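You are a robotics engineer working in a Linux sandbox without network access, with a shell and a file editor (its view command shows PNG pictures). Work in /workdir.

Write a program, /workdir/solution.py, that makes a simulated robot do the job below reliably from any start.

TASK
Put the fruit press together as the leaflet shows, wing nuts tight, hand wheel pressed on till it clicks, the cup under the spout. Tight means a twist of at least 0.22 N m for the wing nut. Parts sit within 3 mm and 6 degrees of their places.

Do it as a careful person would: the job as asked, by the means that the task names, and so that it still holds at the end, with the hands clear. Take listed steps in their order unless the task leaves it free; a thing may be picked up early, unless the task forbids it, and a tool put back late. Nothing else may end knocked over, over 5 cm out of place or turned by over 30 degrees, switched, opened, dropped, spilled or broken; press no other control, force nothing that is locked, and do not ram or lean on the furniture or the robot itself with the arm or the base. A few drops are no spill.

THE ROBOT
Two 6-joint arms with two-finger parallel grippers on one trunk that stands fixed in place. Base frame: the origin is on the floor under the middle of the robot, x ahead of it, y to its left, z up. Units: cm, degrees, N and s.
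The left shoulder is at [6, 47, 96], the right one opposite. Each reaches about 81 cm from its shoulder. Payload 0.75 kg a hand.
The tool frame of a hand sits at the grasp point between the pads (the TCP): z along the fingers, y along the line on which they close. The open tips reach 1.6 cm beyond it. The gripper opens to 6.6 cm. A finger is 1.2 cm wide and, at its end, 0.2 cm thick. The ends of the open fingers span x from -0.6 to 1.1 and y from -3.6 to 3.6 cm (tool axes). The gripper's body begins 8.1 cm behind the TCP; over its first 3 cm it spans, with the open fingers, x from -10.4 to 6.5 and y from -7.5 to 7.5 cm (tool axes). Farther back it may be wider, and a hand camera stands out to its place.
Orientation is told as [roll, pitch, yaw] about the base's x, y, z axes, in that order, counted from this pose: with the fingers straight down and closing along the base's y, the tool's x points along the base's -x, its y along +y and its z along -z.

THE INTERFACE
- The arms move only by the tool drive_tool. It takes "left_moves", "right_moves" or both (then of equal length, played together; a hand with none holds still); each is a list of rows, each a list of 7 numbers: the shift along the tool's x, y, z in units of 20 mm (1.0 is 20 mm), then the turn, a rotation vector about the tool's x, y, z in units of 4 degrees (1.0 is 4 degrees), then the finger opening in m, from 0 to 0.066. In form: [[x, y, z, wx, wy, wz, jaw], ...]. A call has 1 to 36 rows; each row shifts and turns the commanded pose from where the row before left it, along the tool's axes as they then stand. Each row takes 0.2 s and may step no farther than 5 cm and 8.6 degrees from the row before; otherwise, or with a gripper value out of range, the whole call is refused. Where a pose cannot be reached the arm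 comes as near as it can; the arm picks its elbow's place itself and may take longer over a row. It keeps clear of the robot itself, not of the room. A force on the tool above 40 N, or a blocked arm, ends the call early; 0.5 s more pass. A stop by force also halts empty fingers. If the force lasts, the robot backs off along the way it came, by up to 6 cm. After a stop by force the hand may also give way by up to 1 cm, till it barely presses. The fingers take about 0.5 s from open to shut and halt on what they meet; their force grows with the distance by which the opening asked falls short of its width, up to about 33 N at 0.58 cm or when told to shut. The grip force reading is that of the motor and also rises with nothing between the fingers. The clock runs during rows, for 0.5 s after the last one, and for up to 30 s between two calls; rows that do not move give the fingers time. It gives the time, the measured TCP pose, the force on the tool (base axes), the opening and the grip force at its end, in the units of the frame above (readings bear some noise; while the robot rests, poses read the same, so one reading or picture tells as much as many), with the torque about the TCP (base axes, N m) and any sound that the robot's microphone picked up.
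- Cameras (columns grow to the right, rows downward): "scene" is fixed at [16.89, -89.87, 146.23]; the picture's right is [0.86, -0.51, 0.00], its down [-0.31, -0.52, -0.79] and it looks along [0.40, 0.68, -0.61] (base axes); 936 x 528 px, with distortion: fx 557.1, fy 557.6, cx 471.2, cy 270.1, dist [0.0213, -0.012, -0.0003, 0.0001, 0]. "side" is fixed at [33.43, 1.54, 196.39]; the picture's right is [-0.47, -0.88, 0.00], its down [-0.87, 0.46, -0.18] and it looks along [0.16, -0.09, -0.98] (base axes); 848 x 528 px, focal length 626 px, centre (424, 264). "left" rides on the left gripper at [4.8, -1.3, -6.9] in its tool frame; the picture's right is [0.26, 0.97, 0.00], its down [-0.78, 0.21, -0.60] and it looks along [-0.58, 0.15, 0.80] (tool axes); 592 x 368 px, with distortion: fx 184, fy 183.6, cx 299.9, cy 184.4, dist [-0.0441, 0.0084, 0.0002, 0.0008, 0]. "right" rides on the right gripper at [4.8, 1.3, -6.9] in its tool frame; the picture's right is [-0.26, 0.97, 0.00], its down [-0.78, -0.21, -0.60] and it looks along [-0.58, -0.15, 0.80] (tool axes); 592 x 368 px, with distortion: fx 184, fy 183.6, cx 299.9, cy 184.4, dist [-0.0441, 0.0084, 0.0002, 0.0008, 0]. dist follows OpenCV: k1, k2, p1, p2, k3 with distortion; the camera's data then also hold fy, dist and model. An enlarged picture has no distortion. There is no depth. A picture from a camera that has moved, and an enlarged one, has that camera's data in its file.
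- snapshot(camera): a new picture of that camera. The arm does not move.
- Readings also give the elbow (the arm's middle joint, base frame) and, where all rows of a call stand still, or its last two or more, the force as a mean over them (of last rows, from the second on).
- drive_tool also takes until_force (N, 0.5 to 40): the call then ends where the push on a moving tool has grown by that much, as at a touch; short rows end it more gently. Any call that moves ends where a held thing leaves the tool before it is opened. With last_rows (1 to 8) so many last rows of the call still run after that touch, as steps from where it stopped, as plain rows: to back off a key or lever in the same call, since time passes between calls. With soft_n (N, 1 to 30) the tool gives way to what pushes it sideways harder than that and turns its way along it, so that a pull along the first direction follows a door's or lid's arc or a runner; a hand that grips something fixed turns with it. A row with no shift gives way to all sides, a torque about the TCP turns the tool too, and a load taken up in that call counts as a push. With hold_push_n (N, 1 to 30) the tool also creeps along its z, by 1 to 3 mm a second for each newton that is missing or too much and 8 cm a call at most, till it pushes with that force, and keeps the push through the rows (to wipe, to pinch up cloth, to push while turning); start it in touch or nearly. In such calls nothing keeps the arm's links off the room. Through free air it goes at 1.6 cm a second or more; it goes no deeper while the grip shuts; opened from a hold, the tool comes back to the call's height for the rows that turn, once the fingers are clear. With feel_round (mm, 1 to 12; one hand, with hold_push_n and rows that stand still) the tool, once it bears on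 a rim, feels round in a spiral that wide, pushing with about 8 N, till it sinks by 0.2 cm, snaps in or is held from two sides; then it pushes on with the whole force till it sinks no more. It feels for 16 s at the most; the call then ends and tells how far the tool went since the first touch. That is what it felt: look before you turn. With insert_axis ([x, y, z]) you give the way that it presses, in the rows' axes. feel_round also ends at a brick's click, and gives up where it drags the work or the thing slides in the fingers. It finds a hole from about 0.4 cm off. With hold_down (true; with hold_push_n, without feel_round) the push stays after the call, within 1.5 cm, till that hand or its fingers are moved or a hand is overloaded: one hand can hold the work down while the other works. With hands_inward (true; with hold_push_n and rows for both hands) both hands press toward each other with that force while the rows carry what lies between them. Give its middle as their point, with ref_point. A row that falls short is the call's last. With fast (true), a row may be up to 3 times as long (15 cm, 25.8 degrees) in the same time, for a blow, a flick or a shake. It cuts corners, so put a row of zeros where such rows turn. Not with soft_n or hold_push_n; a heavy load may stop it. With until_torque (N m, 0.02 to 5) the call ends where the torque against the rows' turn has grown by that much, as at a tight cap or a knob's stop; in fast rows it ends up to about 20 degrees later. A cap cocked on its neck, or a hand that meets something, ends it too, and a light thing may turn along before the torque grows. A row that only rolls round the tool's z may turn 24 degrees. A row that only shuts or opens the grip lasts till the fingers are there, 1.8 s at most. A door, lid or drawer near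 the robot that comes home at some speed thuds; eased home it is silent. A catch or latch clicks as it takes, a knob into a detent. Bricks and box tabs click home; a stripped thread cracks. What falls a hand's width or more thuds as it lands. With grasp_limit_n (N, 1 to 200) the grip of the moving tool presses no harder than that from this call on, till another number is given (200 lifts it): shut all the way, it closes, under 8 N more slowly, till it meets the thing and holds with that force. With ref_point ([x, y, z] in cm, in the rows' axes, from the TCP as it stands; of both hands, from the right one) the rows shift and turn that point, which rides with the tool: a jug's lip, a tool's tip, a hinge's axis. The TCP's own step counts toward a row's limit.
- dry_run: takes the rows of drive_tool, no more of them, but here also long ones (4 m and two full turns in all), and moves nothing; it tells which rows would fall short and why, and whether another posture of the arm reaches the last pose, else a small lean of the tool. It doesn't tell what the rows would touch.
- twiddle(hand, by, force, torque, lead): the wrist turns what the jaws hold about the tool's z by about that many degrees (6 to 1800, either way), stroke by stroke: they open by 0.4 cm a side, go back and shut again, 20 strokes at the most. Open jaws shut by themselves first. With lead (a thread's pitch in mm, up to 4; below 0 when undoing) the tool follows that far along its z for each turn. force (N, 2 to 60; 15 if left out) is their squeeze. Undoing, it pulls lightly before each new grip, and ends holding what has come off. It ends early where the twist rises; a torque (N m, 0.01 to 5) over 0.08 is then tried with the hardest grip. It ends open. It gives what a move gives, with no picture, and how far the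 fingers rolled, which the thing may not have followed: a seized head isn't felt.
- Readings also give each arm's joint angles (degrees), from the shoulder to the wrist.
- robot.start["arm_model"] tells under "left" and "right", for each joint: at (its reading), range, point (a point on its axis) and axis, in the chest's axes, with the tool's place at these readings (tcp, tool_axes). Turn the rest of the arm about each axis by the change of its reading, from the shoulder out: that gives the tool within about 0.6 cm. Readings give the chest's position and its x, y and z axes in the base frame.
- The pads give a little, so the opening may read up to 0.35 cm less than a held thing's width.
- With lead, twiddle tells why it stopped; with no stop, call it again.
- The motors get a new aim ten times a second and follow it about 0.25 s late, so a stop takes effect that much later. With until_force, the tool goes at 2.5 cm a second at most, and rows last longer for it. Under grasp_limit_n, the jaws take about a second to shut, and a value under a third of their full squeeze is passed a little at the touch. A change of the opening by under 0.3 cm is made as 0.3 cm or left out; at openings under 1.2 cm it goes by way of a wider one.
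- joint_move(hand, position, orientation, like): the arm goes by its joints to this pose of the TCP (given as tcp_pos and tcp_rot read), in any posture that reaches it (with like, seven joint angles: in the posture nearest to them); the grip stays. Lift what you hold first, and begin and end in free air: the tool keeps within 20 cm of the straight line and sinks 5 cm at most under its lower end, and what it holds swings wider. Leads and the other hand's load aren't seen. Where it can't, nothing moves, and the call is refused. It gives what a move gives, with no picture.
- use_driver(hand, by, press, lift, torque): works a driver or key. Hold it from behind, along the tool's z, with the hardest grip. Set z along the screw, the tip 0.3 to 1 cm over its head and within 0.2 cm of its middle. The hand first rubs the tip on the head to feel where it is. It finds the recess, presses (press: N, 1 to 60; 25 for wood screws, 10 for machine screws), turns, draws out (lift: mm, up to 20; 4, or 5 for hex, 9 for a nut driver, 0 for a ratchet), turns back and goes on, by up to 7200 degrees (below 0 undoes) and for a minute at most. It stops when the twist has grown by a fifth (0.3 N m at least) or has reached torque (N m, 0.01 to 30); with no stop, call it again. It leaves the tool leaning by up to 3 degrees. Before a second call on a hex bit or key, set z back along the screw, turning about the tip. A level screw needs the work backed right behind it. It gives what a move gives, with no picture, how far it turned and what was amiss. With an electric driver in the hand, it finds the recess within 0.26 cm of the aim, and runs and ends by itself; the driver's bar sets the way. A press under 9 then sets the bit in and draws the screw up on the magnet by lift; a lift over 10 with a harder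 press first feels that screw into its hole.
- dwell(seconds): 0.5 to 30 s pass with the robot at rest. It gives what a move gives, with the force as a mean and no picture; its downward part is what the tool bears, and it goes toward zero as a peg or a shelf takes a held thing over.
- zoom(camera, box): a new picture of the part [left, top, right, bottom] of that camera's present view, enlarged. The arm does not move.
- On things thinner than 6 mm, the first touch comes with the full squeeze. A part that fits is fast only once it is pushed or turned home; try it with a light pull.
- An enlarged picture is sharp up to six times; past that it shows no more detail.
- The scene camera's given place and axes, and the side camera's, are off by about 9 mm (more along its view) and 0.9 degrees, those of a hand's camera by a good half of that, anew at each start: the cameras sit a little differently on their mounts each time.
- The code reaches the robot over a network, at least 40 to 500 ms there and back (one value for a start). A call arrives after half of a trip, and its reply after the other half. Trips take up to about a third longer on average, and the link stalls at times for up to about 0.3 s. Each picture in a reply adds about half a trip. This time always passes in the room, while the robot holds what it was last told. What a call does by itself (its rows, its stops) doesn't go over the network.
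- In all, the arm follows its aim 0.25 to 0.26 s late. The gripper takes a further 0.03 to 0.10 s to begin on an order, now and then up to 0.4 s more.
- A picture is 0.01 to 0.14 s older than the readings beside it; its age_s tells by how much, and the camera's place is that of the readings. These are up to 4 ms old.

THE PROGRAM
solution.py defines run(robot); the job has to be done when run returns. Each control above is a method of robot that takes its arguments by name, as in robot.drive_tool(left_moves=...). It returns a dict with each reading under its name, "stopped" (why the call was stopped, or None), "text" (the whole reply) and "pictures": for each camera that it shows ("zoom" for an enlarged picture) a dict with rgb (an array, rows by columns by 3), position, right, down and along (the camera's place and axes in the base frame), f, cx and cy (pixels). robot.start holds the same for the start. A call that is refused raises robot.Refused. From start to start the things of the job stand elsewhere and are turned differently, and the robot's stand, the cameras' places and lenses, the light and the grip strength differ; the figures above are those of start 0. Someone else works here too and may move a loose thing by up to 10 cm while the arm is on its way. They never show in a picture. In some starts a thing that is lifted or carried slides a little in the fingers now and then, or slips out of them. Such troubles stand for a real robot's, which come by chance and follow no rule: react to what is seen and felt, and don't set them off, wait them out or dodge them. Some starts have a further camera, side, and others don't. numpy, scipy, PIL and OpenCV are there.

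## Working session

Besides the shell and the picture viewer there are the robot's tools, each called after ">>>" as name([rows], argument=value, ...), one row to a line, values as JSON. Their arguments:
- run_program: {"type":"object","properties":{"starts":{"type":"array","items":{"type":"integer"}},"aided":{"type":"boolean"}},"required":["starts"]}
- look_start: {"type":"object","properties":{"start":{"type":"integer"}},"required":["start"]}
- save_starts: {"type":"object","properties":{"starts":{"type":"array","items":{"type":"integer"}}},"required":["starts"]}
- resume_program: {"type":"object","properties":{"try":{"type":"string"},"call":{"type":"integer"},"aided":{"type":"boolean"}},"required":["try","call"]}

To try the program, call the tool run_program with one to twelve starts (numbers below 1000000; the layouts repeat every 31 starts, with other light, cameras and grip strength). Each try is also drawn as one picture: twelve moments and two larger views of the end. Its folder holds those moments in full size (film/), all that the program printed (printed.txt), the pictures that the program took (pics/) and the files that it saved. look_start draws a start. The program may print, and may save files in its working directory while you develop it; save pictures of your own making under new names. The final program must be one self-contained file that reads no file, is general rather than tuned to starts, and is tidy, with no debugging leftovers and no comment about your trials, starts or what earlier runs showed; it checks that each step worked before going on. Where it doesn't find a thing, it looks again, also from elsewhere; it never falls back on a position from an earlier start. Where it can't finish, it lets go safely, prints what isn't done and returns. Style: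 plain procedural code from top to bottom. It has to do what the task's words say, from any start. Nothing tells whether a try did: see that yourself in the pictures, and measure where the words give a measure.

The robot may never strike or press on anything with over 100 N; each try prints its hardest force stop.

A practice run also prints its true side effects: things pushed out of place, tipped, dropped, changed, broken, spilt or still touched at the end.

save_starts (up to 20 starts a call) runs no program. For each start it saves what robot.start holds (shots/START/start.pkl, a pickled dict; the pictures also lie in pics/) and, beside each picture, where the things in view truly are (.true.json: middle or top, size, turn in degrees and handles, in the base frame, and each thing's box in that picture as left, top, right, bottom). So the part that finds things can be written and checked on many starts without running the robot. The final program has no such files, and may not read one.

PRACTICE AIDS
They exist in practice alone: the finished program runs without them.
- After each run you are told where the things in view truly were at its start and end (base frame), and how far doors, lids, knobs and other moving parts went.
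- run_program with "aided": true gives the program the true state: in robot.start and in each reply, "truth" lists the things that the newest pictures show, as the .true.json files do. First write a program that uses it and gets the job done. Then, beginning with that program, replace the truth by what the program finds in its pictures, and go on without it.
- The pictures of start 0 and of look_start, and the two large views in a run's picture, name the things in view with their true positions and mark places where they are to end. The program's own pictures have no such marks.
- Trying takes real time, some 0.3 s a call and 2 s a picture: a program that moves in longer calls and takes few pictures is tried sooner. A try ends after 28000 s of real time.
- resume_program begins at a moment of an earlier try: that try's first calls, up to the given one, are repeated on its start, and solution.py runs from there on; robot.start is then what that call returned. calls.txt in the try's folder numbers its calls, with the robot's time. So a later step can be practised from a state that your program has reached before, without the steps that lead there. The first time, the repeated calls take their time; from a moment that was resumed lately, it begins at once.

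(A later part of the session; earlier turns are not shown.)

```bash
cd /workdir/dev; cat src/h_plan.py
```

```text
# ---------------------------------------------------------------- choosing grips and ways

PARK = np.array([0.0, -40, 110, 0, 70, 0])
NEUTRAL = np.array([0.0, 0, 90, 0, 0, 0])
REACHES = np.array([1.2, 1.2, 0.9, 0.4, 0.5, 0.2])
PAD_X_OFFSET = 0.38
TIGHT, ROOMY, LEAST_SPARE = 0.12, 1.8, 0.5
NO_WAY = Record(cost=np.inf)


def grips(point, width, tilts, azimuth=0.0, depth=0.8, cost=0.0, spare=1.4, floor=-9.0, frame=np.eye(4), up=np.zeros(3)):
    """Tool poses in a part's frame that close along its y (turned by azimuth), with the camera below or above.
    They may be meant for a part that lies with the direction up on top."""
    found, family = [], Record()
    for tilt in tilts:
        for side in (0, 180):
            R = turns(2, azimuth) @ turns(1, 180 - tilt) @ turns(2, side)
            T = pose(R, point - R @ [PAD_X_OFFSET, 0, depth])
            short = floor - apply(T, [(-0.11, 0, 1.6), (0.85, 0, 1.6)])[:, 2].min()
            T = shifted(T, R[:, 2] * short / R[2, 2]) if short > 0 else T
            found.append(Record(T=frame @ T, width=width, opening=min(width + spare, 6.6), cost=cost + abs(tilt) / 45, up=up, family=family))
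    return found


TILTS = (0, 12, 24, 33, 42, 50, 58, 66, 74, 82, 90)
ROUND = [at(yaw=a) for a in range(0, 360, 12)]
HALVES = [at(), at(yaw=180)]
STRAINER.alike, STRAINER.grips = ROUND, grips([0, 0, 2.25], 1.58, TILTS[:9], depth=0.9, spare=2)
HOOP.alike, HOOP.grips = ROUND, grips([0, 5.68, 0.7], 1.84, range(-56, 57, 8), depth=1.05, floor=0.35)
WHEEL.alike = [at(yaw=a) for a in range(0, 360, 90)]
WHEEL.grips = [g for a in range(0, 90, 10) for g in grips([0, 0, 1.9], 2.6, TILTS[:8], a, 1.0, spare=2)]
CUP.alike = ROUND
CUP.grips = grips([0, 0, 2.2], 5.2, TILTS[2:9], depth=0.9) + grips([0, 2.55, 3.3], 0.3, range(-66, 67, 6), depth=1.0, cost=7, spare=1.6)
SLEEVE.alike = ROUND + [at(z=SLEEVE_LENGTH) @ pose(turns(0, 180)) @ T for T in ROUND]
SLEEVE.grips = (grips([0, 0, 4.8], 2.0, TILTS, depth=0.7, spare=2) +
                [g for a in (0, 4, 8) for g in grips([0, 0, 5.6], 2.0, range(30, 58, 3), a, 1.25, 4)] +
                grips([0, -1.8, 1.0], 2.0, range(0, 49, 8), 90, 1.0, 3, 2, floor=0.3, frame=inverse(SLEEVE.rests[1])))
YOKE.alike = HALVES
YOKE.grips = [g for a in range(0, 180, 15) for g in grips([0, 0, 7.8], 1.26, TILTS[4:], a, 0.7, spare=2.4) +
              grips([0, 0, 10.0], 0.94, TILTS[-2:], a, 0.9, 2, 2.4)]
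STAVE.alike = HALVES + [at(z=STAVE_LENGTH) @ pose(turns(0, 180)) @ T for T in HALVES]
STAVE.grips = (grips([0, 0, 7.8], 1.0, TILTS, depth=0.6) + grips([-0.8, 0, 8.3], 1.0, TILTS[1:], depth=1.0, cost=1) +
               grips([0, 0, 8.0], 2.8, TILTS, 90, 0.9, 0.5, 1.2) + grips([0, 0, 8.5], 2.8, TILTS[2:], 90, 1.2, 1.2, 1.2) +
               grips([-1.05, 0, 8.4], 1.0, TILTS[3:], depth=1.2, cost=2.5) +
               [g for skew in (-18, 18) for g in grips([0, 0, 8.2], 2.88, TILTS[6:], 90 + skew, 1.0, 7, 1.2)] +
               grips([0, -3.4, 0.5], 2.8, range(0, 49, 8), 90, 1.3, 3, floor=0.25, frame=inverse(STAVE.rests[1])))
NUT.alike = HALVES
LEANS = (0, 10, -10, 20, -20, 28, -28, 35, -35, 40, -40, 45, -45, 50, -50)
NUT.square_grips = (grips([0, -0.55, 0.84], 3.6, LEANS, 90, 0, 0, 1.2, 0.25, inverse(FLAT), Y) +
                    grips([0, -0.2, 0.66], 3.6, LEANS, 90, 0, 0, 1.2, 0.25, inverse(PRONE), PRONE[2, :3]) +
                    [g for side in (1, -1) for g in grips([0, -0.55, 0.84], 3.6, LEANS, 90, 0, 0, 1, 0.78, inverse(FLAT @ at(yaw=8 * side)),
                                                          (FLAT @ at(yaw=20 * side))[2, :3])])
NUT.grips = NUT.square_grips + [g for skew, x, y in ((10, 0, -0.55), (20, 0, -0.55), (30, -0.4, -0.15), (40, -0.4, -0.15)) for side in (1, -1)
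                                for g in grips([x * side, y, 0.84], 3.6, LEANS, 90 + skew * side, 0, 1 + skew / 9, 1.4, 0.25, inverse(FLAT), Y)]
NUT.grips += grips([0, 0.35, 0.84], 1.3, LEANS, 0, 0, 4, 1.8, 0.25, inverse(FLAT), Y)


def spot(places, path, costs=0.0, **traits):
    """Where a part stands or is to stand: poses that will do, the shifts that lead out of there and any swings made there."""
    places = np.array(places)
    usual = dict(homes=places, rim=0.0, deep_enough=None, anchor=world.base, arms=world.arms, grips=None, company=[], daring=0.0, finish=None, swings=[])
    where = Record(places=places, path=np.array(path, float), costs=costs + np.zeros(len(places)), known={}, **{**usual, **traits})
    where.origin = place(where.anchor)
    return where


def slide_out(way):
    return [Z * 0.45 + way / 2, Z * 0.45 + way, Z * 2.5 + way * 1.15]


def way_up(kind, T):
    """Shifts that lift a part off the table: straight up, or first out from under the press."""
    press, outward = scenery(shapes_of([world.base])), unit((apply(T, kind.middle) - place(world.base)[:3, 3]) * [1, 1, 0])
    paths = [[Z * 1.2, Z * 3.2], slide_out(outward * 2.6), slide_out(outward * 4.5)]
    free = [clearance([(kind, shifted(T, path[-1] + Z * z)) for z in (0, 1, 2)], press, 0.3) > 0.2 for path in paths]
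    return paths[np.argmax(free)]


def resting_spot(kind, T, company=(), daring=0.0):
    racks = [rack for rack in world.things if rack.kind is RACK and distance(RACK, apply(inverse(place(rack)), [apply(T, kind.middle) - Z * 4.3]))[0] < 0.7]
    traits = dict(anchor=racks[0], rim=RACK_DEPTH, deep_enough=0.85) if racks and kind is STAVE else {}
    path = way_up(kind, T) if T[2, 3] < TABLE + 4 else [Z * 1.2, Z * 3.2]
    return spot([T @ S for S in kind.alike], path, company=list(company), daring=daring, **traits)


def landing(kind, T, company):
    """A place on the table to put a part. Where the fingers reach lower than the part does, it is let go a little above."""
    rises = np.repeat([0, 0.5, 1.2], len(kind.alike))
    homes = np.tile(T @ np.array(kind.alike), (3, 1, 1))
    return spot(pose(np.eye(3), np.outer(rises, Z)) @ homes, way_up(kind, T), 8 * rises, homes=homes, company=list(company), daring=0.3 * (kind is NUT))


def room():
    T = at(*place(world.base)[:2, 3], TABLE)
    return [(TABLE_TOP, T), (WALL, T), (TRUNK, np.eye(4))]


def strain(arm, q):
    """How awkward postures are; infinite for those that the arm can't take."""
    _, shoulder, elbow, roll, bend, twist = np.moveaxis(q - world.x[arm.error], -1, 0)
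    cost = ((np.maximum(45 - elbow, 0) / 9) ** 2 + np.maximum(28 - np.abs(bend), 0) / 8 + (roll / 100) ** 2 +
            (twist / 130) ** 2 + np.maximum(bend - 105, 0) / 8 + np.maximum(shoulder - 65, 0) / 2)
    return np.where((excess(arm, q) == 0) & (np.abs(bend) > 7), cost, np.inf)


def joints_for(arm, T, near=NEUTRAL):
    return backward(arm, shifted(T, -world.x[arm.stand]), near)


def tool_at(arm, q):
    return shifted(forward(arm, q), world.x[arm.stand])


def room_left(arm, q, opening, others, daring=0.0):
    """The clearance of the fingers, or that of the rest of the arm less what it needs on top."""
    shapes = arm_shapes(arm, q, opening)
    if abs(q[4]) > 70 and clearance(shapes[2:3], scenery(shapes[4:5]), 1.0) < 0.5:
        return -1.0
    least = clearance(shapes[:1], others, 1.0 - daring, -daring)
    spare = 0.5 + max(daring - 0.2, 0)
    return daring + (clearance(shapes[1:5], others, least + spare, -daring) - spare if least > -daring else least)


def reaches(where, arm, grip):
    """Tool poses, postures and their costs for each of the spot's poses."""
    key = arm, grip
    if key not in where.known:
        tools = where.places @ grip.T
        Q = joints_for(arm, tools)
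        costs = where.costs + strain(arm, Q)
        out = Q
        for motion in [at(*where.path[-1]), *where.swings] if costs.min() < np.inf else []:
            last, out = out, joints_for(arm, motion @ tools, out)
            costs = np.maximum(costs, where.costs + (np.maximum(45 - out[:, 2], 0) / 9) ** 2)
            costs[(excess(arm, out) > 0) | (np.abs(out - last).max(1) > 80) | (out[:, 4] * np.sign(Q[:, 4]) < LEAP)] = np.inf
        where.known[key] = tools, Q, costs
    return where.known[key]


def squeeze_cost(room):
    return 3 * (1 - room) ** 2 + 10 * max(0.45 - room, 0) if room > TIGHT else np.inf


def try_stance(thing, where, arm, grip, k):
    """What it costs the arm to have that grip on the thing in the spot's k-th pose, and how it gets away."""
    if 'others' not in where.known:
        where.known['others'] = scenery(shapes_of([t for t in world.things if t is not thing and not t.hand]) + room() + where.company)
    others, (tool, q, cost) = where.known['others'], [column[k] for column in reaches(where, arm, grip)]
    least = room_left(arm, q, grip.width, others, where.daring)
    for motion in [at(*shift) for shift in where.path] + where.swings:
        if least > TIGHT:
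            least = min(least, room_left(arm, joints_for(arm, motion @ tool, q), grip.width, others, where.daring))
    if least <= TIGHT:
        return NO_WAY
    stance = way_out(arm, q, grip, others, scenery([(thing.kind, where.places[k])]), least, where.daring)
    return Record(cost=cost + stance.cost, q=q, index=k, way=stance.way, opening=stance.opening, spot=where)


def stance_at(thing, where, arm, grip, limit=np.inf):
    """The best posture, at a cost under the limit, in which the arm has that grip on the thing at the spot."""
    costs, best = reaches(where, arm, grip)[2], NO_WAY
    for k in np.argsort(costs)[:72]:
        if costs[k] >= min(best.cost, limit) - 0.3:
            break
        key = arm, grip, k
        if key not in where.known:
            where.known[key] = try_stance(thing, where, arm, grip, k)
        if where.known[key].cost < min(best.cost - 0.2, limit):
            best = where.known[key]
    return best


def way_out(arm, q, grip, others, own, least=1.0, daring=0.0):
    """The best opening and way for the hand to draw back from its own part, past the others."""
    T = tool_at(arm, q)
    best = Record(cost=np.inf, way=-4.5 * T[:3, 2], opening=grip.width + LEAST_SPARE)
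    for opening, extra in ((grip.opening, 0), (grip.width + LEAST_SPARE, 1.5)):
        most = min(least, room_left(arm, q, opening, others, daring)) if extra + squeeze_cost(least) < best.cost else 0
        for way in (-T[:3, 2], unit(Z - T[:3, 2]), Z) if most > daring or extra else ():
            if extra + squeeze_cost(most) > best.cost - 0.3:
                break
            back = joints_for(arm, shifted(T, np.outer([0.7, 1.5, 3, 4.5], way)), q)
            tight = most if excess(arm, back).max() <= excess(arm, q) and np.abs(back - q).max() < 35 else 0
            for posture in back:
                if tight > TIGHT:
                    tight = min(tight, room_left(arm, posture, opening, others, daring) + 0.05, room_left(arm, posture, opening, own, daring) + 0.25)
            if extra + squeeze_cost(tight) < best.cost - 0.1:
                best = Record(cost=extra + squeeze_cost(tight), way=way * 4.5, opening=opening)
    return best


def mistrust(arm, grip):
    """The grip's cost, raised by failed moves with it or its like."""
    return grip.cost + sum(1.5 * (move.grip.family is grip.family) + 1.5 * (move.grip is grip) + (move.arm is arm) for move in world.failures)


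def choices(thing, spots, limit=np.inf, count=1, arms=None):
    """The best few pairs of arm and grip that serve at all of the spots, best first."""
    every = spots[0].grips or thing.kind.grips
    suited = [grip for grip in every if (spots[-1].places[:, 2, :3] @ grip.up).max() > 0.98]
    pairs = [([reaches(where, arm, grip)[2].min() for where in spots], arm, grip) for arm in arms or spots[0].arms for grip in suited or every]
    found = []
    for bounds, arm, grip in sorted(pairs, key=lambda pair: sum(pair[0]) + mistrust(*pair[1:])):
        cost, stances = sum(bounds) + mistrust(arm, grip), []
        if cost >= limit:
            break
        for where, bound in zip(spots, bounds):
            if cost < limit:
                stances.append(stance_at(thing, where, arm, grip, limit - cost + bound))
                cost += stances[-1].cost - bound
        if cost < limit:
            found.append(Record(cost=cost, thing=thing, arm=arm, grip=grip, put=stances[0], take=stances[-1]))
            found.sort(key=lambda move: move.cost)
            limit = found[count - 1].cost - 0.4 if len(found) >= count else limit
    return found[:count]


def best_move(thing, spots, limit=np.inf):
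    """The move from the last of the spots to the first."""
    return (choices(thing, spots, limit) or [NO_WAY])[0]


def free_places(thing, wishes, company=()):
    """Empty places on the table for the thing, sorted by how well one of the moves in each list of wishes serves there."""
    kind, press = thing.kind, place(world.base)[:3, 3]
    grid = np.array([(x, y, TABLE) for x in np.arange(press[0] - 21.5, press[0] + 16, 2) for y in np.arange(-44, 45, 2)])
    shapes = shapes_of([t for t in world.things if t is not thing and not t.hand]) + list(company)
    space = np.min([distance(m, apply(inverse(T), grid + Z * z)) for m, T in shapes for z in (0.3, 2.5, 6)], 0)
    space = np.minimum(space - min(np.abs(np.r_[kind.low[:2], kind.high[:2]])), grid[:, 0] - press[0] + 23)
    grid, space = grid[space > 1.1], space[space > 1.1]
    yaws = [0] if len(kind.alike) >= len(ROUND) else range(0, 360 if kind is NUT else 180, 20)
    places = np.vstack([pose(turns(2, np.full(len(grid), yaw)), grid) for yaw in yaws]) @ kind.rests[0]
    costs = np.tile(8 / space, len(yaws))
    for moves in wishes:
        tools = [places[:, None] @ np.array(kind.alike) @ move.grip.T for move in moves]
        costs = costs + np.min([move.cost + strain(move.arm, joints_for(move.arm, T)).min(1) for move, T in zip(moves, tools)], 0)
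    others = scenery(shapes)
    while costs.min() < np.inf:
        T = places[costs.argmin()]
        costs[(norm(places[:, :3, 3] - T[:3, 3]) < 4.5) & (norm(places[:, :3, 0] - T[:3, 0]) < 0.4)] = np.inf
        if clearance([(kind, T)], others, 1.1) > 1.0:
            yield landing(kind, T, company)


def onward_cost(thing, target, stop, limit):
    """What it costs to go on from the stop to the target. A nut that is let go there rolls onto either wing."""
    rolls = (20, -20) if thing.kind is NUT else (0,)
    sources = [resting_spot(thing.kind, stop.homes[0] @ at(yaw=a), stop.company, stop.daring) for a in rolls]
    direct = [best_move(thing, [target, source], limit).cost for source in sources]
    if min(direct) == np.inf:
        return np.inf
    return np.mean([cost if cost < np.inf else min(direct) + best_move(thing, [source]).cost + 14 for cost, source in zip(direct, sources)])


def relay(thing, source, target, puts, limit, company=()):
    """The cheapest pair of moves by way of a free place on the table, told as its first move at the cost of both."""
    best = NO_WAY
    takes = [move for arm in world.arms for move in choices(thing, [source], count=len(puts) + 1, arms=[arm])]
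    for stop in islice(free_places(thing, [puts, takes], company), 12 if limit < np.inf else 60) if takes else []:
        later = onward_cost(thing, target, stop, limit - 6)
        first = best_move(thing, [stop, source], limit - 5 - later) if later < limit else NO_WAY
        if first is not NO_WAY:
            best = first
            best.cost = limit = first.cost + later + 4
        if limit < puts[0].cost + 9:
            break
    return best


def next_move(things, target, daring=0.0):
    """The move that takes one of the things to the target, or else to a place on the table from where one does."""
    sources, best = [(thing, resting_spot(thing.kind, place(thing), daring=daring)) for thing in things], NO_WAY
    for thing, source in sources:
        best = min(best, best_move(thing, [target, source], best.cost), key=lambda move: move.cost)
    for count in (5, 40):
        if best is NO_WAY or count == 5 and best.cost > best_move(things[0], [target]).cost + 8:
            puts = choices(things[0], [target], count=count)
            for thing, source in sorted(sources, key=lambda s: best_move(s[0], s[1:]).cost)[:2] if puts else []:
                best = min(best, relay(thing, source, target, puts, best.cost), key=lambda move: move.cost)
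    return best


def aside_move(thing, kept_free=()):
    """A move to a place on the table from where the part can be fetched when the press stands built round it."""
    target = thing.kind.seat()
    for count, daring in ((5, 0), (40, 0), (40, 0.25), (40, 0.5), (40, 0.75)):
        source, puts = resting_spot(thing.kind, place(thing), daring=daring), choices(thing, [target], count=count)
        move = relay(thing, source, target, puts, np.inf, [(BUILT, place(world.base)), *kept_free]) if puts else NO_WAY
        if move is not NO_WAY:
            break
    return move


def shoving_move(thing, point, shift):
    """The move by which the shut fingertips push the thing through the shift, in line with the point: from behind, or from within a ring."""
    T, ray = place(thing), point - np.outer(np.arange(-7, 14, 0.1), unit(shift))
    close = distance(thing.kind, apply(inverse(T), ray)) < 0.8
    *within, behind = ray[:-1][close[:-1] & ~close[1:]]
    tips = [behind] + [tip - 1.6 * unit(shift) for tip in within]
    pokes = [g for tip in tips for a in range(0, 360, 6) for g in grips(tip, 0, TILTS, a, 1.5, spare=0, floor=TABLE + 0.3, frame=inverse(T))]
    return best_move(thing, [spot([T], np.outer([0.5, 1], shift + 0.7 * unit(shift)), grips=pokes, daring=0.2)])


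def nudging_move(thing):
    """A move in which the fingertips push the thing along the table, to where there is more room to grasp it."""
    T, best = place(thing), NO_WAY
    others = scenery(shapes_of([t for t in world.things if t is not thing]))
    point = apply(T, thing.kind.middle) * [1, 1, 0] + Z * (TABLE + 0.5)
    for shift in np.array(ring(4.5, 0, 16)) if T[2, 3] < TABLE + 4 else []:
        rooms = [clearance([(thing.kind, shifted(T, shift * share))], others, 6) for share in (0.3, 0.6, 1)]
        later = min(best_move(thing, [resting_spot(thing.kind, shifted(T, shift))]).cost, 20) - rooms[-1] if min(rooms) > 0.3 else np.inf
        move = shoving_move(thing, point, shift) if later < best.cost else NO_WAY
        if move.cost + later < best.cost:
            best, move.cost = move, move.cost + later
    return best


def within_grasp(thing, T, limit=np.inf):
    """Whether the fingers could get round the thing at that pose, with only the press in their way."""
    where = resting_spot(thing.kind, T, daring=0.5)
    where.known['others'] = scenery(shapes_of([world.base]) + room())
    return best_move(thing, [where], limit) is not NO_WAY


def raking_move(thing):
    """A move in which the foot of a stave sweeps the thing along the table, to where it can be grasped."""
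    T, best = place(thing), NO_WAY
    others, own = scenery(shapes_of([t for t in world.things if t is not thing])), scenery(shapes_of([thing]))
    for yaw in range(0, 360, 15):
        behind = at(*apply(T, thing.kind.middle)[:2], TABLE, yaw) @ at(y=-thing.kind.radius - 1.3)
        shift = behind[:3, 1] * 7.5

        def slides(kind, start):
            return clearance([(kind, shifted(start, shift * share)) for share in (0, 0.3, 0.6, 1)], others, 0.5) > 0.3

        if slides(thing.kind, shifted(T, shift / 7)) and within_grasp(thing, shifted(T, shift * 0.8), 8):
            places = [behind @ pose(turns(0, -ahead) @ turns(1, aside)) @ S for ahead in (0, 15, 30, 45) for aside in range(-30, 31, 10) for S in HALVES]
            places = [shifted(S, Z * (TABLE + 0.3 - apply(S, STAVE.skin)[:, 2].min())) for S in places]
            places = [S for S in places if slides(STAVE, S) and clearance([(STAVE, S)], own, 0.5) > 0.2]
            if places:
                target = spot(places, [Z * 1.5, Z * 3], np.array([6 * abs(S[2, 0]) for S in places]), swings=[at(*shift / 2), at(*shift)],
                              finish=partial(rake, thing, shift))
                later = min(best_move(thing, [resting_spot(thing.kind, shifted(T, shift * 0.7))]).cost, 20)
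                for stave in loose(STAVE):
                    move = best_move(stave, [target, resting_spot(STAVE, place(stave))], best.cost - later)
                    if move is not NO_WAY:
                        best, move.cost = move, move.cost + later
    return best


def small_parts():
    return [thing for thing in world.things if thing.kind in (SLEEVE, NUT, WHEEL, CUP) and not thing.seated]


def rescuing_move(kind):
    """A move that takes a part which is needed later from where the growing press would shut it in."""
    for thing in small_parts() if kind in (STRAINER, STAVE) else []:
        if norm(gap(place(thing), place(world.base))[:2]) < 25:
            later = best_move(thing, [resting_spot(thing.kind, place(thing), [(BUILT, place(world.base))])])
            if later.cost > 7 and later.cost >= best_move(thing, [resting_spot(thing.kind, place(thing))]).cost + 3:
                move = aside_move(thing) if within_grasp(thing, place(thing)) else raking_move(thing)
                if move is not NO_WAY:
                    return move
    return NO_WAY


def clearing_move(things, seat_for):
    """A move that takes away another part which leaves the things no room."""
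    places = [place(things[0])[:3, 3], place(world.base)[:3, 3] * [1, 0, 1] - X * 16]
    for other in sorted(set(small_parts()) - set(things), key=lambda other: norm(place(other)[:3, 3] - places).min())[:5]:
        world.things.remove(other)
        wish = next_move(things, seat_for())
        world.things.append(other)
        if wish is not NO_WAY:
            move = aside_move(other, [(ELBOW_ROOM, at(*stance.spot.places[0][:2, 3], TABLE)) for stance in (wish.take, wish.put)])
            if move is not NO_WAY:
                return move
    return NO_WAY


def moving_shapes(arm, q):
    shapes = arm_shapes(arm, q, arm.opening)
    return shapes[:5] + ([(arm.held.kind, tool_at(arm, q) @ own_pose(arm.held))] if arm.held else [])


def hindrances(arm):
    other = world.arms[arm is world.arms[0]]
    return scenery(shapes_of([t for t in world.things if t is not arm.held]) + room() +
                   arm_shapes(other, true_joints(other), other.opening))


def raised(arm, q, height):
    """The posture with the tool at least that high, drawn in as far as the arm's length calls for."""
    T = tool_at(arm, q)
    T[2, 3] = max(T[2, 3], height)
    wrist = T[:3, 3] - T[:3, 2] * HAND - arm.shoulder
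    too_far = norm(wrist[:2]) - np.sqrt(max(58.5 ** 2 - wrist[2] ** 2, 100))
    T[:2, 3] -= unit(wrist[:2]) * max(too_far, 0)
    return np.clip(joints_for(arm, T, q), LOWEST + world.x[arm.error], HIGHEST + world.x[arm.error])


def open_air(arm, start, others):
    """The nearest posture well clear of everything that the tool can go to in a straight line."""
    T, least = tool_at(arm, start), clearance(moving_shapes(arm, start), others, ROOMY)
    inward = unit((arm.shoulder - T[:3, 3]) * [1, 1, 0])
    ways = [Z, -T[:3, 2], Z - T[:3, 2], 3 * Z + inward, Z + inward] + [apply(at(yaw=a), inward + Z / 2) for a in range(0, 360, 40)]
    best, cost = start, 12 * (ROOMY - least)
    for way in ways:
        q, worst = start, least
        for length in np.arange(1.0, min(cost, 14)):
            last, q = q, joints_for(arm, shifted(T, unit(way) * length), q)
            room = clearance(moving_shapes(arm, q), others, ROOMY)
            worst = min(worst, room)
            if excess(arm, q) > excess(arm, last) or np.abs(q - last).max() > 25 or worst < min(least - 0.15, 0.5):
                break
            if length + 12 * (ROOMY - room) + 8 * (least - worst) < cost:
                best, cost = q, length + 12 * (ROOMY - room) + 8 * (least - worst)
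    return best


def joint_path(a, b, steps):
    """Postures from a to b. Where the wrist passes through straight the forearm can't be steered, so it stops rolling."""
    shares = np.linspace(0, 1, steps + 1)
    path = a + np.outer(shares, b - a)
    if a[4] * b[4] < 0:
        free = np.cumsum(np.r_[0, 0.02 + np.clip(np.abs(path[1:, 4] + path[:-1, 4]) / 16 - 1, 0, 1)])
        lag = (shares - free / free[-1]) * (b[3] - a[3])
        path += np.outer(lag, [0, 0, 0, -1, 0, 1])
    return path


def route(arm, start, goal, others):
    """Postures that lead from start to goal clear of everything: straight, over the top, or found by trial."""
    ends = [(tool_at(arm, q)[:3, 3], clearance(moving_shapes(arm, q), others, 2.0)) for q in (start, goal)]
    leeway = max(0.5, excess(arm, start), excess(arm, goal)) + 0.01

    def passable(a, b, margin):
        steps = 2 + int(np.abs(b - a) @ REACHES / 2.5)
        if min(abs(a[4]), abs(b[4])) < 10 and abs(b[3] - a[3]) > 30 + 2 * abs(b[4] - a[4]) or a[4] * b[4] < 0 and abs(b[4] - a[4]) < 20 < abs(b[3] - a[3]):
            return False
        for q in joint_path(a, b, steps)[1:][world.random.permutation(steps)]:
            tcp = tool_at(arm, q)[:3, 3]
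            need = min([margin] + [least - 0.4 + 0.06 * margin * norm(tcp - p) for p, least in ends])
            if excess(arm, q) > leeway or clearance(moving_shapes(arm, q), others, margin) < need:
                return False
        return True

    for margin in (2.5, 1.5):
        for way in [[]] + [[raised(arm, start, z), raised(arm, goal, z)] for z in (88, 94, 100, 106, 112, 120)]:
            stops = [start] + way + [goal]
            if all(passable(a, b, margin) for a, b in zip(stops, stops[1:])):
                return [b for a, b in zip(stops, stops[1:]) if np.abs(b - a).max() > 0.01]
    trees = [[start]], [[goal]]
    for k in range(800):
        own, aim = trees[k % 2], (start + goal + PARK) / 3 + world.random.normal(size=6) * 35
        path = min(own, key=lambda path: np.abs(path[-1] - aim) @ REACHES)
        q = path[-1] + (aim - path[-1]) * min(world.random.uniform(3, 25) / (np.abs(aim - path[-1]) @ REACHES), 1)
        if passable(path[-1], q, 1.5):
            own.append(path + [q])
            rest = min(trees[1 - k % 2], key=lambda path: np.abs(path[-1] - q) @ REACHES)
            if passable(q, rest[-1], 1.5):
                left, stops = (own[-1] + rest[::-1])[::-1 if k % 2 else 1], []
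                while len(left) > 1:
                    left = left[next(i for i in range(len(left) - 1, 0, -1) if i == 1 or passable(left[0], left[i], 1.5)):]
                    stops.append(left[0])
                return stops
    raise Setback('there is no free way for the arm')


# ---------------------------------------------------------------- where the parts belong

def seat(home, alike, rim, path=None, askew=((0, 0, 0, 0, 0),), anchor=None, **traits):
    """The spot of a part whose home lies that far under a rim. Rows of askew hold a rise, a turn and their cost."""
    anchor = anchor or world.base
    home = place(anchor) @ home
    return spot([home @ pose(rot(row[1:4]), Z * row[0]) @ S for row in askew for S in alike], path or [Z * (rim + 0.6) / 2, Z * (rim + 0.6)],
                np.repeat([row[4] for row in askew], len(alike)), homes=[home @ S for _ in askew for S in alike], rim=rim, anchor=anchor, **traits)


def strainer_seat():
    return seat(at(z=TRAY_FLOOR), ROUND, POCKET_TOP - TRAY_FLOOR)


def hoop_seat():
    return seat(at(z=HOOP_HOME), ROUND, TRAY_FLOOR + STAVE_LENGTH - HOOP_HOME)


def sleeve_seat(side=1):
    return seat(at(0, side * POST_Y, COLUMN_TOP), ROUND, POST_TOP - COLUMN_TOP)


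def yoke_seat():
    return seat(at(z=YOKE_HOME, yaw=90), HALVES, POST_TOP - YOKE_HOME - BEAM_LOW)


def cup_seat():
    return seat(at(PAD_X, 0, PAD_TOP), ROUND, 0, slide_out(-X * 2.6))


def pocket_seat(k, company=()):
    """Where the hand lacks reach or room, the stave goes in only part of the way or leaning inward."""
    askew = [(up, -inward, y, yaw, cost + abs(y) + 1.7 * abs(yaw)) for y in (0, -3, 3) for yaw in (0, -3, 3)
             for up, inward, cost in ((0, 0, 0), (0, 4, 1), (0, -4, 2), (0.8, 0, 1.4), (0.8, 4, 2.4), (0.8, 8, 4.5), (1.05, 12, 7), (1.15, 15, 10),
                                      (1.25, 18, 14), (1.33, 21, 19))]
    return seat(pocket(k), HALVES, POCKET_TOP - TRAY_FLOOR, askew=askew, deep_enough=0.8,
                company=[(STAVE, place(world.base) @ pocket(j)) for j in company if j != k])


def pocket(k):
    return at(yaw=18 + 36 * k) @ at(POCKET_RADIUS, 0, TRAY_FLOOR, 90)


def pocket_order():
    """Far pockets come first, in the order in which their staves hinder each other least."""
    stave = Record(kind=STAVE)

    @lru_cache(maxsize=None)
    def effort(k, neighbours):
        return min(best_move(stave, [pocket_seat(k, neighbours)], 32).cost, 60) ** 2

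    def total(order):
        return sum(effort(k, frozenset(order[:i]) & {(k + 1) % 10, (k - 1) % 10}) for i, k in enumerate(order))

    return min(permutations((0, 9, 1, 8)), key=total) + (2, 7, 3, 6, 4, 5)
```

```bash
cd /workdir/dev; cat src/d_parts.py src/e_state.py src/g_search.py
```

```text
# ---------------------------------------------------------------- the press and its parts

TABLE = 74.0
TRAY_FLOOR, POCKET_TOP, POCKET_RADIUS = 5.53, 7.45, 5.525
POST_Y, POST_TOP, COLUMN_TOP = 9.8, 20.12, 11.79
PAD_X, PAD_TOP = -12.19, 0.23
HOOP_HOME, YOKE_HOME = 13.45, 15.58
STAVE_LENGTH, SLEEVE_LENGTH, BEAM_LOW, BEAM_TOP, PIN_FOOT, PIN_TOP = 9.0, 6.0, 2.21, 3.54, 9.3, 10.6
RACK_FLOOR, RACK_DEPTH, STAVE_ROUNDING = 0.8, 1.73, 0.15
RACK_SLOTS = [at(5.2 * k, 0, RACK_FLOOR) for k in range(-2, 3)]
SIDEWAYS = pose(turns(0, 90))


def base_solids():
    solids = [drum(8.48, 5.28, TRAY_FLOOR, marked=False), drum(8.48, 5.28, 6.79, bore=8.07), circle(8.07, TRAY_FLOOR),
              drum(3.48, 0, PAD_TOP, PAD_X), box(PAD_X + 3.3, 0, -0.87, 0.87, 0, PAD_TOP),
              box(-11.16, -8.2, -1.05, 1.05, 5.28, TRAY_FLOOR)]
    for k in range(10):
        solids += [box(r, r + 0.29, -0.85, 0.85, TRAY_FLOOR, POCKET_TOP, at(yaw=18 + 36 * k)) for r in (4.61, 6.15)]
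        solids += [prism([(5.4, -0.22), (6.28, -0.5), (6.28, 0.5), (5.4, 0.22)], TRAY_FLOOR, 7.4, at(yaw=36 * k))]
    for side in (1, -1):
        y = side * POST_Y
        solids += [drum(0.4, COLUMN_TOP, POST_TOP, 0, y), drum(1.29, 6.6, COLUMN_TOP, 0, y, r_top=1.09),
                   box(-1.3, 1.3, y - 1.3, y + 1.3, 0.6, 6.6), box(-4.29, 4.29, y - 1.56, y + 1.56, 0, 0.6),
                   box(-11.16, -8.2, side * 1.05, side * 1.48, 5.28, 6.66)]
    return solids


def part(name, solids, colour, spots, rests=(np.eye(4),), swing=180, weight=0.3):
    """spots show the part's colour and the halo beside them does not; rests are its ways to lie."""
    m = model(*solids, name=name, colour=colour, spots=np.array(spots, float), rests=rests, swing=swing, weight=weight)
    halo = np.vstack([m.spots + apply(at(yaw=a), X * r) for r in (1, 1.7, 2.6, 3.5) for a in range(0, 360, 30)])
    halo = halo[np.abs(distance(m, halo) - 1.1) < 0.4]
    m.halo = halo[np.random.default_rng(0).permutation(len(halo))[:16]]
    return m


def ring(r, z, n=8):
    return [(r * np.cos(a), r * np.sin(a), z) for a in (np.arange(n) + 0.5) * 2 * np.pi / n]


def rack_solids():
    return [box(-12.76, 12.76, -3.38, 3.38, 0, 0.75)] + [box(-12.76, 12.76, y, y + 0.84, 0.75, 2.53) for y in (0.63, -1.47)]


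def stave_solid(place=np.eye(4)):
    return box(-1.356, 1.356, -0.456, 0.456, 0.044, STAVE_LENGTH - 0.044, place)


WING = [(0.8, 0.0), (1.72, 0.85), (1.75, 2.07), (1.32, 2.22), (0.62, 1.1)]
FLAT, PRONE = at(0, 0.9, 0.84) @ SIDEWAYS, at(0, 0.9, 1.26) @ pose(turns(0, 118.6))
BASE = part('base', base_solids(), 'green', ring(7.5, 6, 6) + [(0, 0, 5.5), (-10.5, 0, 6), (PAD_X - 2, 0, 0)] +
            [(x, side * POST_Y, z) for side in (1, -1) for x, z in ((-3, 0), (3, 0), (0, 10))], swing=30)
LEAFLET = part('leaflet', [prism([(0, 0.7), (18, 0), (15, 26.6)], -21, 21, SIDEWAYS, marked=False),
                           line((0, -21, 0.7), (0, 21, 0.7)), line((15, -21, 26.6), (15, 21, 26.6)),
                           line((0, -21, 0.7), (15, -21, 26.6)), line((0, 21, 0.7), (15, 21, 26.6))],
               'pale', [(15 * s, y, 0.7 + 26 * s) for s in (0.03, 0.3, 0.6) for y in (-20, -10, 0, 10, 20)], swing=20)
RACK = part('rack', rack_solids(), 'slate', [(x, y, 0.7) for x in (-11, -4, 4, 11) for y in (-2.4, 2.4)])
FULL_RACK = part('rack', rack_solids() + [stave_solid(slot) for slot in RACK_SLOTS], 'slate', RACK.spots)
STAVE = part('stave', [stave_solid()], 'oak', [(0, 0, z) for z in (3, 4.5, 6, 7.5, 8.5)],
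             (np.eye(4), at(0, 4.5, 0.5) @ SIDEWAYS, at(-4.5, 0, 1.4) @ pose(turns(1, 90))))
STRAINER = part('strainer', [drum(4.41, 0, 0.2), drum(0.79, 0.2, 3.0)], 'pale', ring(4, 0.2) + ring(2, 0.2, 4), weight=1.2)
HOOP = part('hoop', [drum(6.6, 0, 1.5, bore=4.76)], 'pale', ring(5.7, 1.5, 12), weight=1.1)
SLEEVE = part('sleeve', [drum(1.0, 0, SLEEVE_LENGTH, bore=0.44)], 'pale', ring(0.72, SLEEVE_LENGTH, 6),
              (np.eye(4), at(0, 3, 1) @ SIDEWAYS))
YOKE = part('yoke', [box(-11.37, 11.37, -1.29, 1.29, BEAM_LOW, BEAM_TOP), drum(1.59, 2.18, 4.15), drum(4.47, 0, 0.5),
                     drum(0.63, 0.5, 8.92), drum(0.9, 8.92, PIN_FOOT), drum(0.47, PIN_FOOT, PIN_TOP),
                     circle(0.46, BEAM_TOP, POST_Y), circle(0.46, BEAM_TOP, -POST_Y)],
            'red', [(x, 0, 3) for x in (-10.8, -8, -5.5, -3, 3, 5.5, 8, 10.8)], weight=4.7)
NUT = part('nut', [drum(0.84, 0, 1.1, bore=0.48)] + [prism(WING, -0.23, 0.23, at(yaw=a) @ SIDEWAYS) for a in (0, 180)],
           'brass', [(x, 0, z) for x, z in ((-1.4, 1.5), (-1, 0.8), (0, 0.5), (1, 0.8), (1.4, 1.5))],
           (FLAT, FLAT @ at(yaw=20), FLAT @ at(yaw=-20), PRONE, np.eye(4), at(z=2.22) @ pose(turns(0, 180))))
WHEEL = part('wheel', [drum(4.43, 0.51, 1.07, bore=3.87, marked=False), circle(4.15, 0.79, flank=0.46), circle(4.15, 0.79, flank=-0.46),
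                       drum(1.3, 0, 2.43), circle(1.3, 1.36)] + [box(1.2, 3.9, -0.34, 0.34, 0.61, 1.0, at(yaw=90 * k)) for k in range(4)],
             'red', ring(4.15, 0.8, 12) + [(0, 0, 2)], weight=1.7)
CUP = part('cup', [drum(2.6, 0, 3.74, bore=2.51, marked=False), drum(2.74, 3.74, 3.88, bore=2.51), drum(2.6, 0, 0.1, marked=False),
                   circle(2.6, 0), circle(2.51, 0.1)] + [line((0, 0, 0), (0, 0, 3.74), (r, r)) for r in (2.6, -2.6)],
           'enamel', ring(1.2, 3, 6), (np.eye(4), at(0, 1.9, 2.65) @ SIDEWAYS))
BUILT = model(drum(6.6, TRAY_FLOOR, 15), box(-1.3, 1.3, -11.4, 11.4, COLUMN_TOP, POST_TOP), drum(1.5, POST_TOP, YOKE_HOME + PIN_TOP))
ELBOW_ROOM = model(drum(11, 0, 1))

# ---------------------------------------------------------------- the robot's own shape


def finger(side, opening):
    def section(x0, x1, y0, y1, z):
        return [(x, side * (opening / 2 + y), z) for x, y in ((x0, y0), (x1, y0), (x1, y1), (x0, y1))]

    tip, knee = section(-0.11, 0.85, -0.03, 0.18, 1.59), section(-1.98, 2.0, 0.47, 2.32, -3.8)
    root, foot = section(-2.6, 3.0, 0.5, 2.9, -4.9), section(-2.0, 2.5, 0.5, 3.0, -7.8)
    return [loft(tip, knee, marked=False), loft(knee, root, marked=False), loft(root, foot, marked=False),
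            line(tip[0], tip[1]), line(tip[0], knee[0]), line(tip[2], knee[2])]


@lru_cache(maxsize=None)
def fingers(opening):
    return model(*finger(1, opening), *finger(-1, opening))


PALM = model(*[box(*size, marked=False) for size in (
    (-2, 2, -7.7, 7.7, -10.4, -7.8), (-3.7, 3.6, -3, 3, -10.6, -8.1), (-2.7, 2.7, -2.9, 2.9, -22, -10.5))])
MOUNT = model(box(-12.2, -6, -2.3, 2.3, -14.8, -9.6, marked=False), box(-6, -3, -2, 2, -14.5, -11.5, marked=False))
LENS = model(box(3, 6.6, -2.5, 2.5, -9.6, -7.2, marked=False))
FORE = model(drum(3.5, 0, FOREARM + 1, marked=False), drum(5.5, -2, 15, marked=False))
HOUSING = model(drum(5.5, 19, 28, marked=False))
UPPER = model(drum(5.5, 0, UPPER_ARM + 2, marked=False))
TRUNK = model(box(-20, 19, -62, 62, 60, 84, marked=False), box(-8, 8, -6, 6, 84, 170, marked=False))
TABLE_TOP = model(box(-25, 47, -68, 68, -5, 0, marked=False))
WALL = model(box(-70, 60, 69, 80, -10, 80, marked=False))


# ---------------------------------------------------------------- what is known of the room
# One Kalman filter holds the errors of the cameras' mounts, of the arms' readings and of every thing's pose.

world = Record()
JOINT_ERROR = [0.7, 0.7, 0.7, 2.0, 2.0, 2.0]
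JOINT_SLACK = np.array([0.1, 0.16, 0.16, 0.45, 0.45, 0.45])
STANDING = [1.5, 1.5, 0.02, 0.1, 0.1, 8.0]


def reserve(sigma):
    slot = slice(len(world.x), len(world.x) + len(sigma))
    world.x = np.r_[world.x, np.zeros(len(sigma))]
    world.P = np.pad(world.P, (0, len(sigma)))
    world.P[slot, slot] = np.diag(np.square(sigma))
    return slot


def new_thing(kind, T, sigma, hand=None):
    thing = Record(kind=kind, slot=reserve(np.zeros(6)), seated=False)
    reseat(thing, T, sigma, hand)
    return thing


def reseat(thing, T, sigma, hand=None):
    """Start the thing's estimate afresh; T and sigma are in the room's axes, or in the tool's of a hand."""
    thing.T, thing.hand = T, hand
    world.x[thing.slot] = world.P[thing.slot] = world.P[:, thing.slot] = 0
    world.P[thing.slot, thing.slot] = np.diag(np.square(sigma))


def tie(thing, carrier, T, sigma):
    """Start the thing's estimate afresh at the pose T on the carrier, off by sigma in the carrier's axes."""
    reseat(thing, place(carrier) @ T, np.zeros(6))
    J, own = sway(carrier, thing.T[:3, 3]), np.kron(np.eye(2), place(carrier)[:3, :3]) * sigma
    shared = J @ world.P
    world.P[thing.slot], world.P[:, thing.slot] = shared, shared.T
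    world.P[thing.slot, thing.slot] = shared @ J.T + own @ own.T


def doubt(thing, sigma):
    """Widen the thing's estimate by nudges about its origin or, if it is held, about the TCP."""
    spread = about(np.eye(6), own_pose(thing)[:3, 3] * bool(thing.hand)) * sigma
    world.P[thing.slot, thing.slot] += spread @ spread.T


def lose(thing):
    """The thing is no longer where it was thought to be; it has to be looked for round there."""
    reseat(thing, place(thing), STANDING)
    thing.seated = False
    world.things.remove(thing)
    world.lost.append(thing)
    for arm in world.arms:
        arm.held = None if arm.held is thing else arm.held


def true_joints(arm, stance=None):
    return (stance[arm.name][0] if stance else arm.q) + world.x[arm.error] + world.x[arm.slack]


def tool_pose(arm, stance=None):
    return shifted(forward(arm, true_joints(arm, stance)), world.x[arm.stand])


def own_pose(thing):
    return nudged(thing.T, world.x[thing.slot])


def place(thing, stance=None):
    return tool_pose(thing.hand, stance) @ own_pose(thing) if thing.hand else own_pose(thing)


def sway(thing, centre, stance=None):
    """How a point fixed to the thing is nudged by each number of the filter."""
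    J = np.zeros((6, len(world.x)))
    own, carrier = np.eye(6), np.eye(4)
    if thing.hand:
        arm, carrier = thing.hand, tool_pose(thing.hand, stance)
        J[:, arm.error] = J[:, arm.slack] = about(jacobian(arm, true_joints(arm, stance)), centre - carrier[:3, 3])
        J[:3, arm.stand] = np.eye(3)
        own = np.kron(np.eye(2), carrier[:3, :3])
    J[:, thing.slot] = about(own, centre - apply(carrier, own_pose(thing)[:3, 3]))
    return J


def about(nudges, lever):
    return np.vstack([nudges[:3] + np.radians(np.cross(nudges[3:].T, lever)).T, nudges[3:]])


def loosen(arm, travel):
    """The play in the joints is known less well the farther they have moved."""
    kept = np.exp(-(travel + 0.2 * travel.max()) / 60)
    world.x[arm.slack] *= kept
    world.P[arm.slack] *= kept[:, None]
    world.P[:, arm.slack] *= kept
    world.P[arm.slack, arm.slack] += np.diag(JOINT_SLACK ** 2 * (1 - kept ** 2))


def arm_shapes(arm, q, opening):
    upper, fore, tool = [shifted(T, world.x[arm.stand]) for T in links(arm, q)]
    return [(fingers(round(opening, 1)), tool), (PALM, tool), (MOUNT, tool), (LENS, tool), (FORE, fore), (UPPER, upper), (HOUSING, fore)]


def shapes_of(things, stance=None):
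    return [(thing.kind, place(thing, stance)) for thing in things]


def camera_pose(picture):
    axes = np.array([picture['right'], picture['down'], picture['along']]).T
    return pose(Rotation.from_matrix(axes).as_matrix(), picture['position'])


def set_up(robot):
    start = robot.start
    world.robot, world.x, world.P = robot, np.zeros(0), np.zeros((0, 0))
    world.arms, world.cameras, world.things, world.lost, world.failures = [], [], [], [], []
    world.random = np.random.default_rng(0)
    for name, side in (('right', 1), ('left', -1)):
        shoulder = np.add(start['chest position'], start['arm_model'][name]['point'][1])
        arm = Record(name=name, mirror=np.array([side, 1, 1, side, 1, side]), shoulder=shoulder, held=None, bias=np.zeros(6), astray=False,
                     error=reserve(JOINT_ERROR), slack=reserve(JOINT_SLACK), stand=reserve([0.25, 0.25, 0.25]))
        arm.q, arm.opening, arm.jaw = read_joints(arm, start), start[name + '_finger_gap'], 6.6
        arm.fingers = new_thing(None, np.eye(4), [0.03, 0.03, 0.03, 0.1, 0.1, 0.1], arm)
        world.arms.append(arm)
    for name, picture in start['pictures'].items():
        arm = next((arm for arm in world.arms if arm.name == name), None)
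        if arm:
            mount = inverse(forward(arm, arm.q)) @ camera_pose(picture)
            camera = arm.camera = new_thing(None, mount, [0.35, 0.35, 0.35, 0.4, 0.4, 0.4], arm)
        else:
            camera = new_thing(None, camera_pose(picture), [0.8, 0.8, 0.8, 0.7, 0.7, 0.7])
        camera.name, camera.lens, camera.tables = name, lens_of(picture), []
        world.cameras.append(camera)


def lens_of(picture):
    return Record(f=np.array([picture['f'], picture.get('fy', picture['f'])]), size=np.array(picture['rgb'].shape[1::-1]),
                  centre=np.array([picture['cx'], picture['cy']]) - 0.5, dist=picture.get('dist'))


# ---------------------------------------------------------------- finding things on the table

COLOURS = {'green': ([-1.1, -0.9, -0.15], [0.6, 0.3, 0.2]), 'slate': ([-1.0, -0.5, -0.5], [0.4, 0.15, 0.15]),
           'red': ([-0.3, 1.0, -0.25], [0.5, 0.4, 0.2]), 'brass': ([-0.4, 0.0, 0.7], [0.6, 0.2, 0.3]),
           'oak': ([-0.6, 0.3, 0.36], [0.4, 0.15, 0.25]), 'pale': ([0.35, -0.27, -0.32], [0.4, 0.1, 0.1]),
           'enamel': ([-0.2, -0.25, -0.3], [0.6, 0.1, 0.12])}
WORK_AREA = np.array([[22.0, -70.0], [92.0, 72.0]])
CELL = 6


def open_sight(view, height):
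    """Where, on a coarse grid of the picture, the camera sees down to that height, and the points it sees there."""
    C, lens = place(view.camera, view.stance), view.lens
    uv = np.stack(np.meshgrid(*[np.arange(0, n, CELL, dtype=float) for n in lens.size]), -1)
    xy = (uv - lens.centre) / lens.f
    for _ in range(3):
        xy += (uv - project(lens, np.dstack([xy, np.ones(xy.shape[:2])]))) / lens.f
    rays = np.dstack([xy, np.ones(xy.shape[:2])]) @ C[:3, :3].T
    points = C[:3, 3] + rays * (height - C[2, 3]) / np.minimum(rays[..., 2:], -1e-3)
    sight = np.all((points[..., :2] > WORK_AREA[0] - 10) & (points[..., :2] < WORK_AREA[1] + 10), -1)
    sight[sight] = ~hidden_by(screens(view.camera, view.stance), C[:3, 3], points[sight])
    return sight, points


def likeness(view, colour, level):
    """How near each pixel comes to the colour, which is told against that of the table."""
    if 'table' not in view.maps:
        sight, points = open_sight(view, TABLE)
        sight &= (np.abs(points[..., 0] - 58) < 20) & (np.abs(points[..., 1]) < 55)
        view.maps['table'] = np.median(view.image[::CELL, ::CELL][sight], 0) if sight.sum() > 150 else table_colour(view.camera)
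        view.camera.tables.append(view.maps['table'])
    if (colour, level) not in view.maps:
        mean, spread = np.array(COLOURS[colour], np.float32)
        view.maps[colour, level] = cv2.pyrDown(likeness(view, colour, level - 1)) if level else np.exp(
            -0.5 * np.sum(((view.image - np.float32(view.maps['table']) - mean) / spread) ** 2, -1))
    return view.maps[colour, level]


def evidence(kind, tries, views, sights, blur, marks):
    """How well the kind's colour and edges show at each of the poses tried, over all views that see it."""
    total, weight = np.zeros(len(tries)), np.full(len(tries), 0.6)
    for view, sight in zip(views, sights):
        T = inverse(place(view.camera, view.stance)) @ tries
        k = np.nonzero(sample(cv2.dilate(sight, np.ones((9, 9))), project(view.lens, T[None, :, :3, 3]) / CELL)[0])[0]
        if not len(k):
            continue
        R, t = np.swapaxes(T[k, :3, :3], 1, 2), T[k, None, :3, 3]
        level = int(np.clip(np.log2(blur * view.lens.f[0] / max(np.median(t[..., 2]), 5)), 0, 4))
        uv, halo = project(view.lens, kind.spots @ R + t), project(view.lens, kind.halo @ R + t)
        seen, like = sample(sight, uv / CELL), likeness(view, kind.colour, level)
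        score = np.mean(seen * (sample(like, uv / 2 ** level) - sample(like, halo / 2 ** level).mean(1, keepdims=True)), 1)
        if marks:
            points = seen_from(kind.marks[:marks], -np.einsum('kij,kj->ki', R, t[:, 0])) @ R + t
            uv = project(view.lens, points)
            along = unit(project(view.lens, points + 0.05 * kind.marks[:marks, 3:6] @ R) - uv)
            score += 2 * seen.mean(1) * grain_match(view, level, uv, along).mean(1)
        total[k] += score
        weight[k] += seen.mean(1)
    for thing in world.things:
        if thing.kind is kind:
            total[distance(kind, apply(inverse(place(thing)), tries[:, :3, :3] @ kind.middle + tries[:, :3, 3])) < 0.9] = 0
    return total / weight


def laid(kind, states):
    """Poses on the table, or in a rack, for rows of x, y, yaw and the number of the way to lie."""
    places = pose(turns(2, states[:, 2]), np.c_[states[:, :2], np.full(len(states), TABLE)])
    poses = places @ np.array(kind.rests)[states[:, 3].astype(int)]
    for rack in shapes_of(world.things) if kind is STAVE else []:
        x, y, _ = apply(inverse(rack[1]), places[:, :3, 3]).T
        racked = (np.abs(x) < 12) & (np.abs(y) < 3.4) & (states[:, 3] == 0) & (rack[0] is RACK)
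        poses[racked] = rack[1] @ pose(turns(0, -3 * y[racked]), np.outer(x[racked], X) + Z * RACK_FLOOR)
    return poses


def search(kind, views, area=WORK_AREA, ways=(0,)):
    """The likeliest poses of the kind within the area, best first, each with its score."""
    height = TABLE + max(apply(kind.rests[0], kind.spots)[:, 2].mean() - 1, 0.1)
    sights = [open_sight(view, height)[0].astype(np.float32) for view in views]
    n = int(np.clip(np.prod(area[1] - area[0]) * 2, 4000, 20000))
    states = np.c_[world.random.uniform(*area, (n, 2)), world.random.uniform(-kind.swing, kind.swing, n), world.random.choice(ways, n)]
    scores = evidence(kind, laid(kind, states), views, sights, 0.7, 0)
    for keep, blur, turn in ((40, 1.0, 1), (24, 0.7, 0.4), (16, 0.5, 0.15), (10, 0.3, 0.08), (6, 0.15, 0.04), (6, 0.1, 0.02)):
        states = np.repeat(states[peaks(states, scores, keep)], 50, 0)
        change = world.random.normal(size=(len(states), 3)) * [blur, blur, turn * kind.swing * min(4 / kind.radius, 1) ** 0.5]
        change *= world.random.uniform(0, 1.3, (len(states), 1))
        change[::50] = 0
        states[:, :3] += change
        scores = evidence(kind, laid(kind, states), views, sights, blur, 100 if kind.radius < 10 else 250)
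    best = peaks(states, scores, 3, 3.5)
    return list(zip(laid(kind, states[best]), scores[best]))


def peaks(states, scores, count, apart=1.5):
    scores, best = scores.copy(), []
    while len(best) < count and scores.max() > -np.inf:
        best.append(scores.argmax())
        scores[(norm(states[:, :2] - states[best[-1], :2]) < apart) & (states[:, 3] == states[best[-1], 3])] = -np.inf
    return best
```

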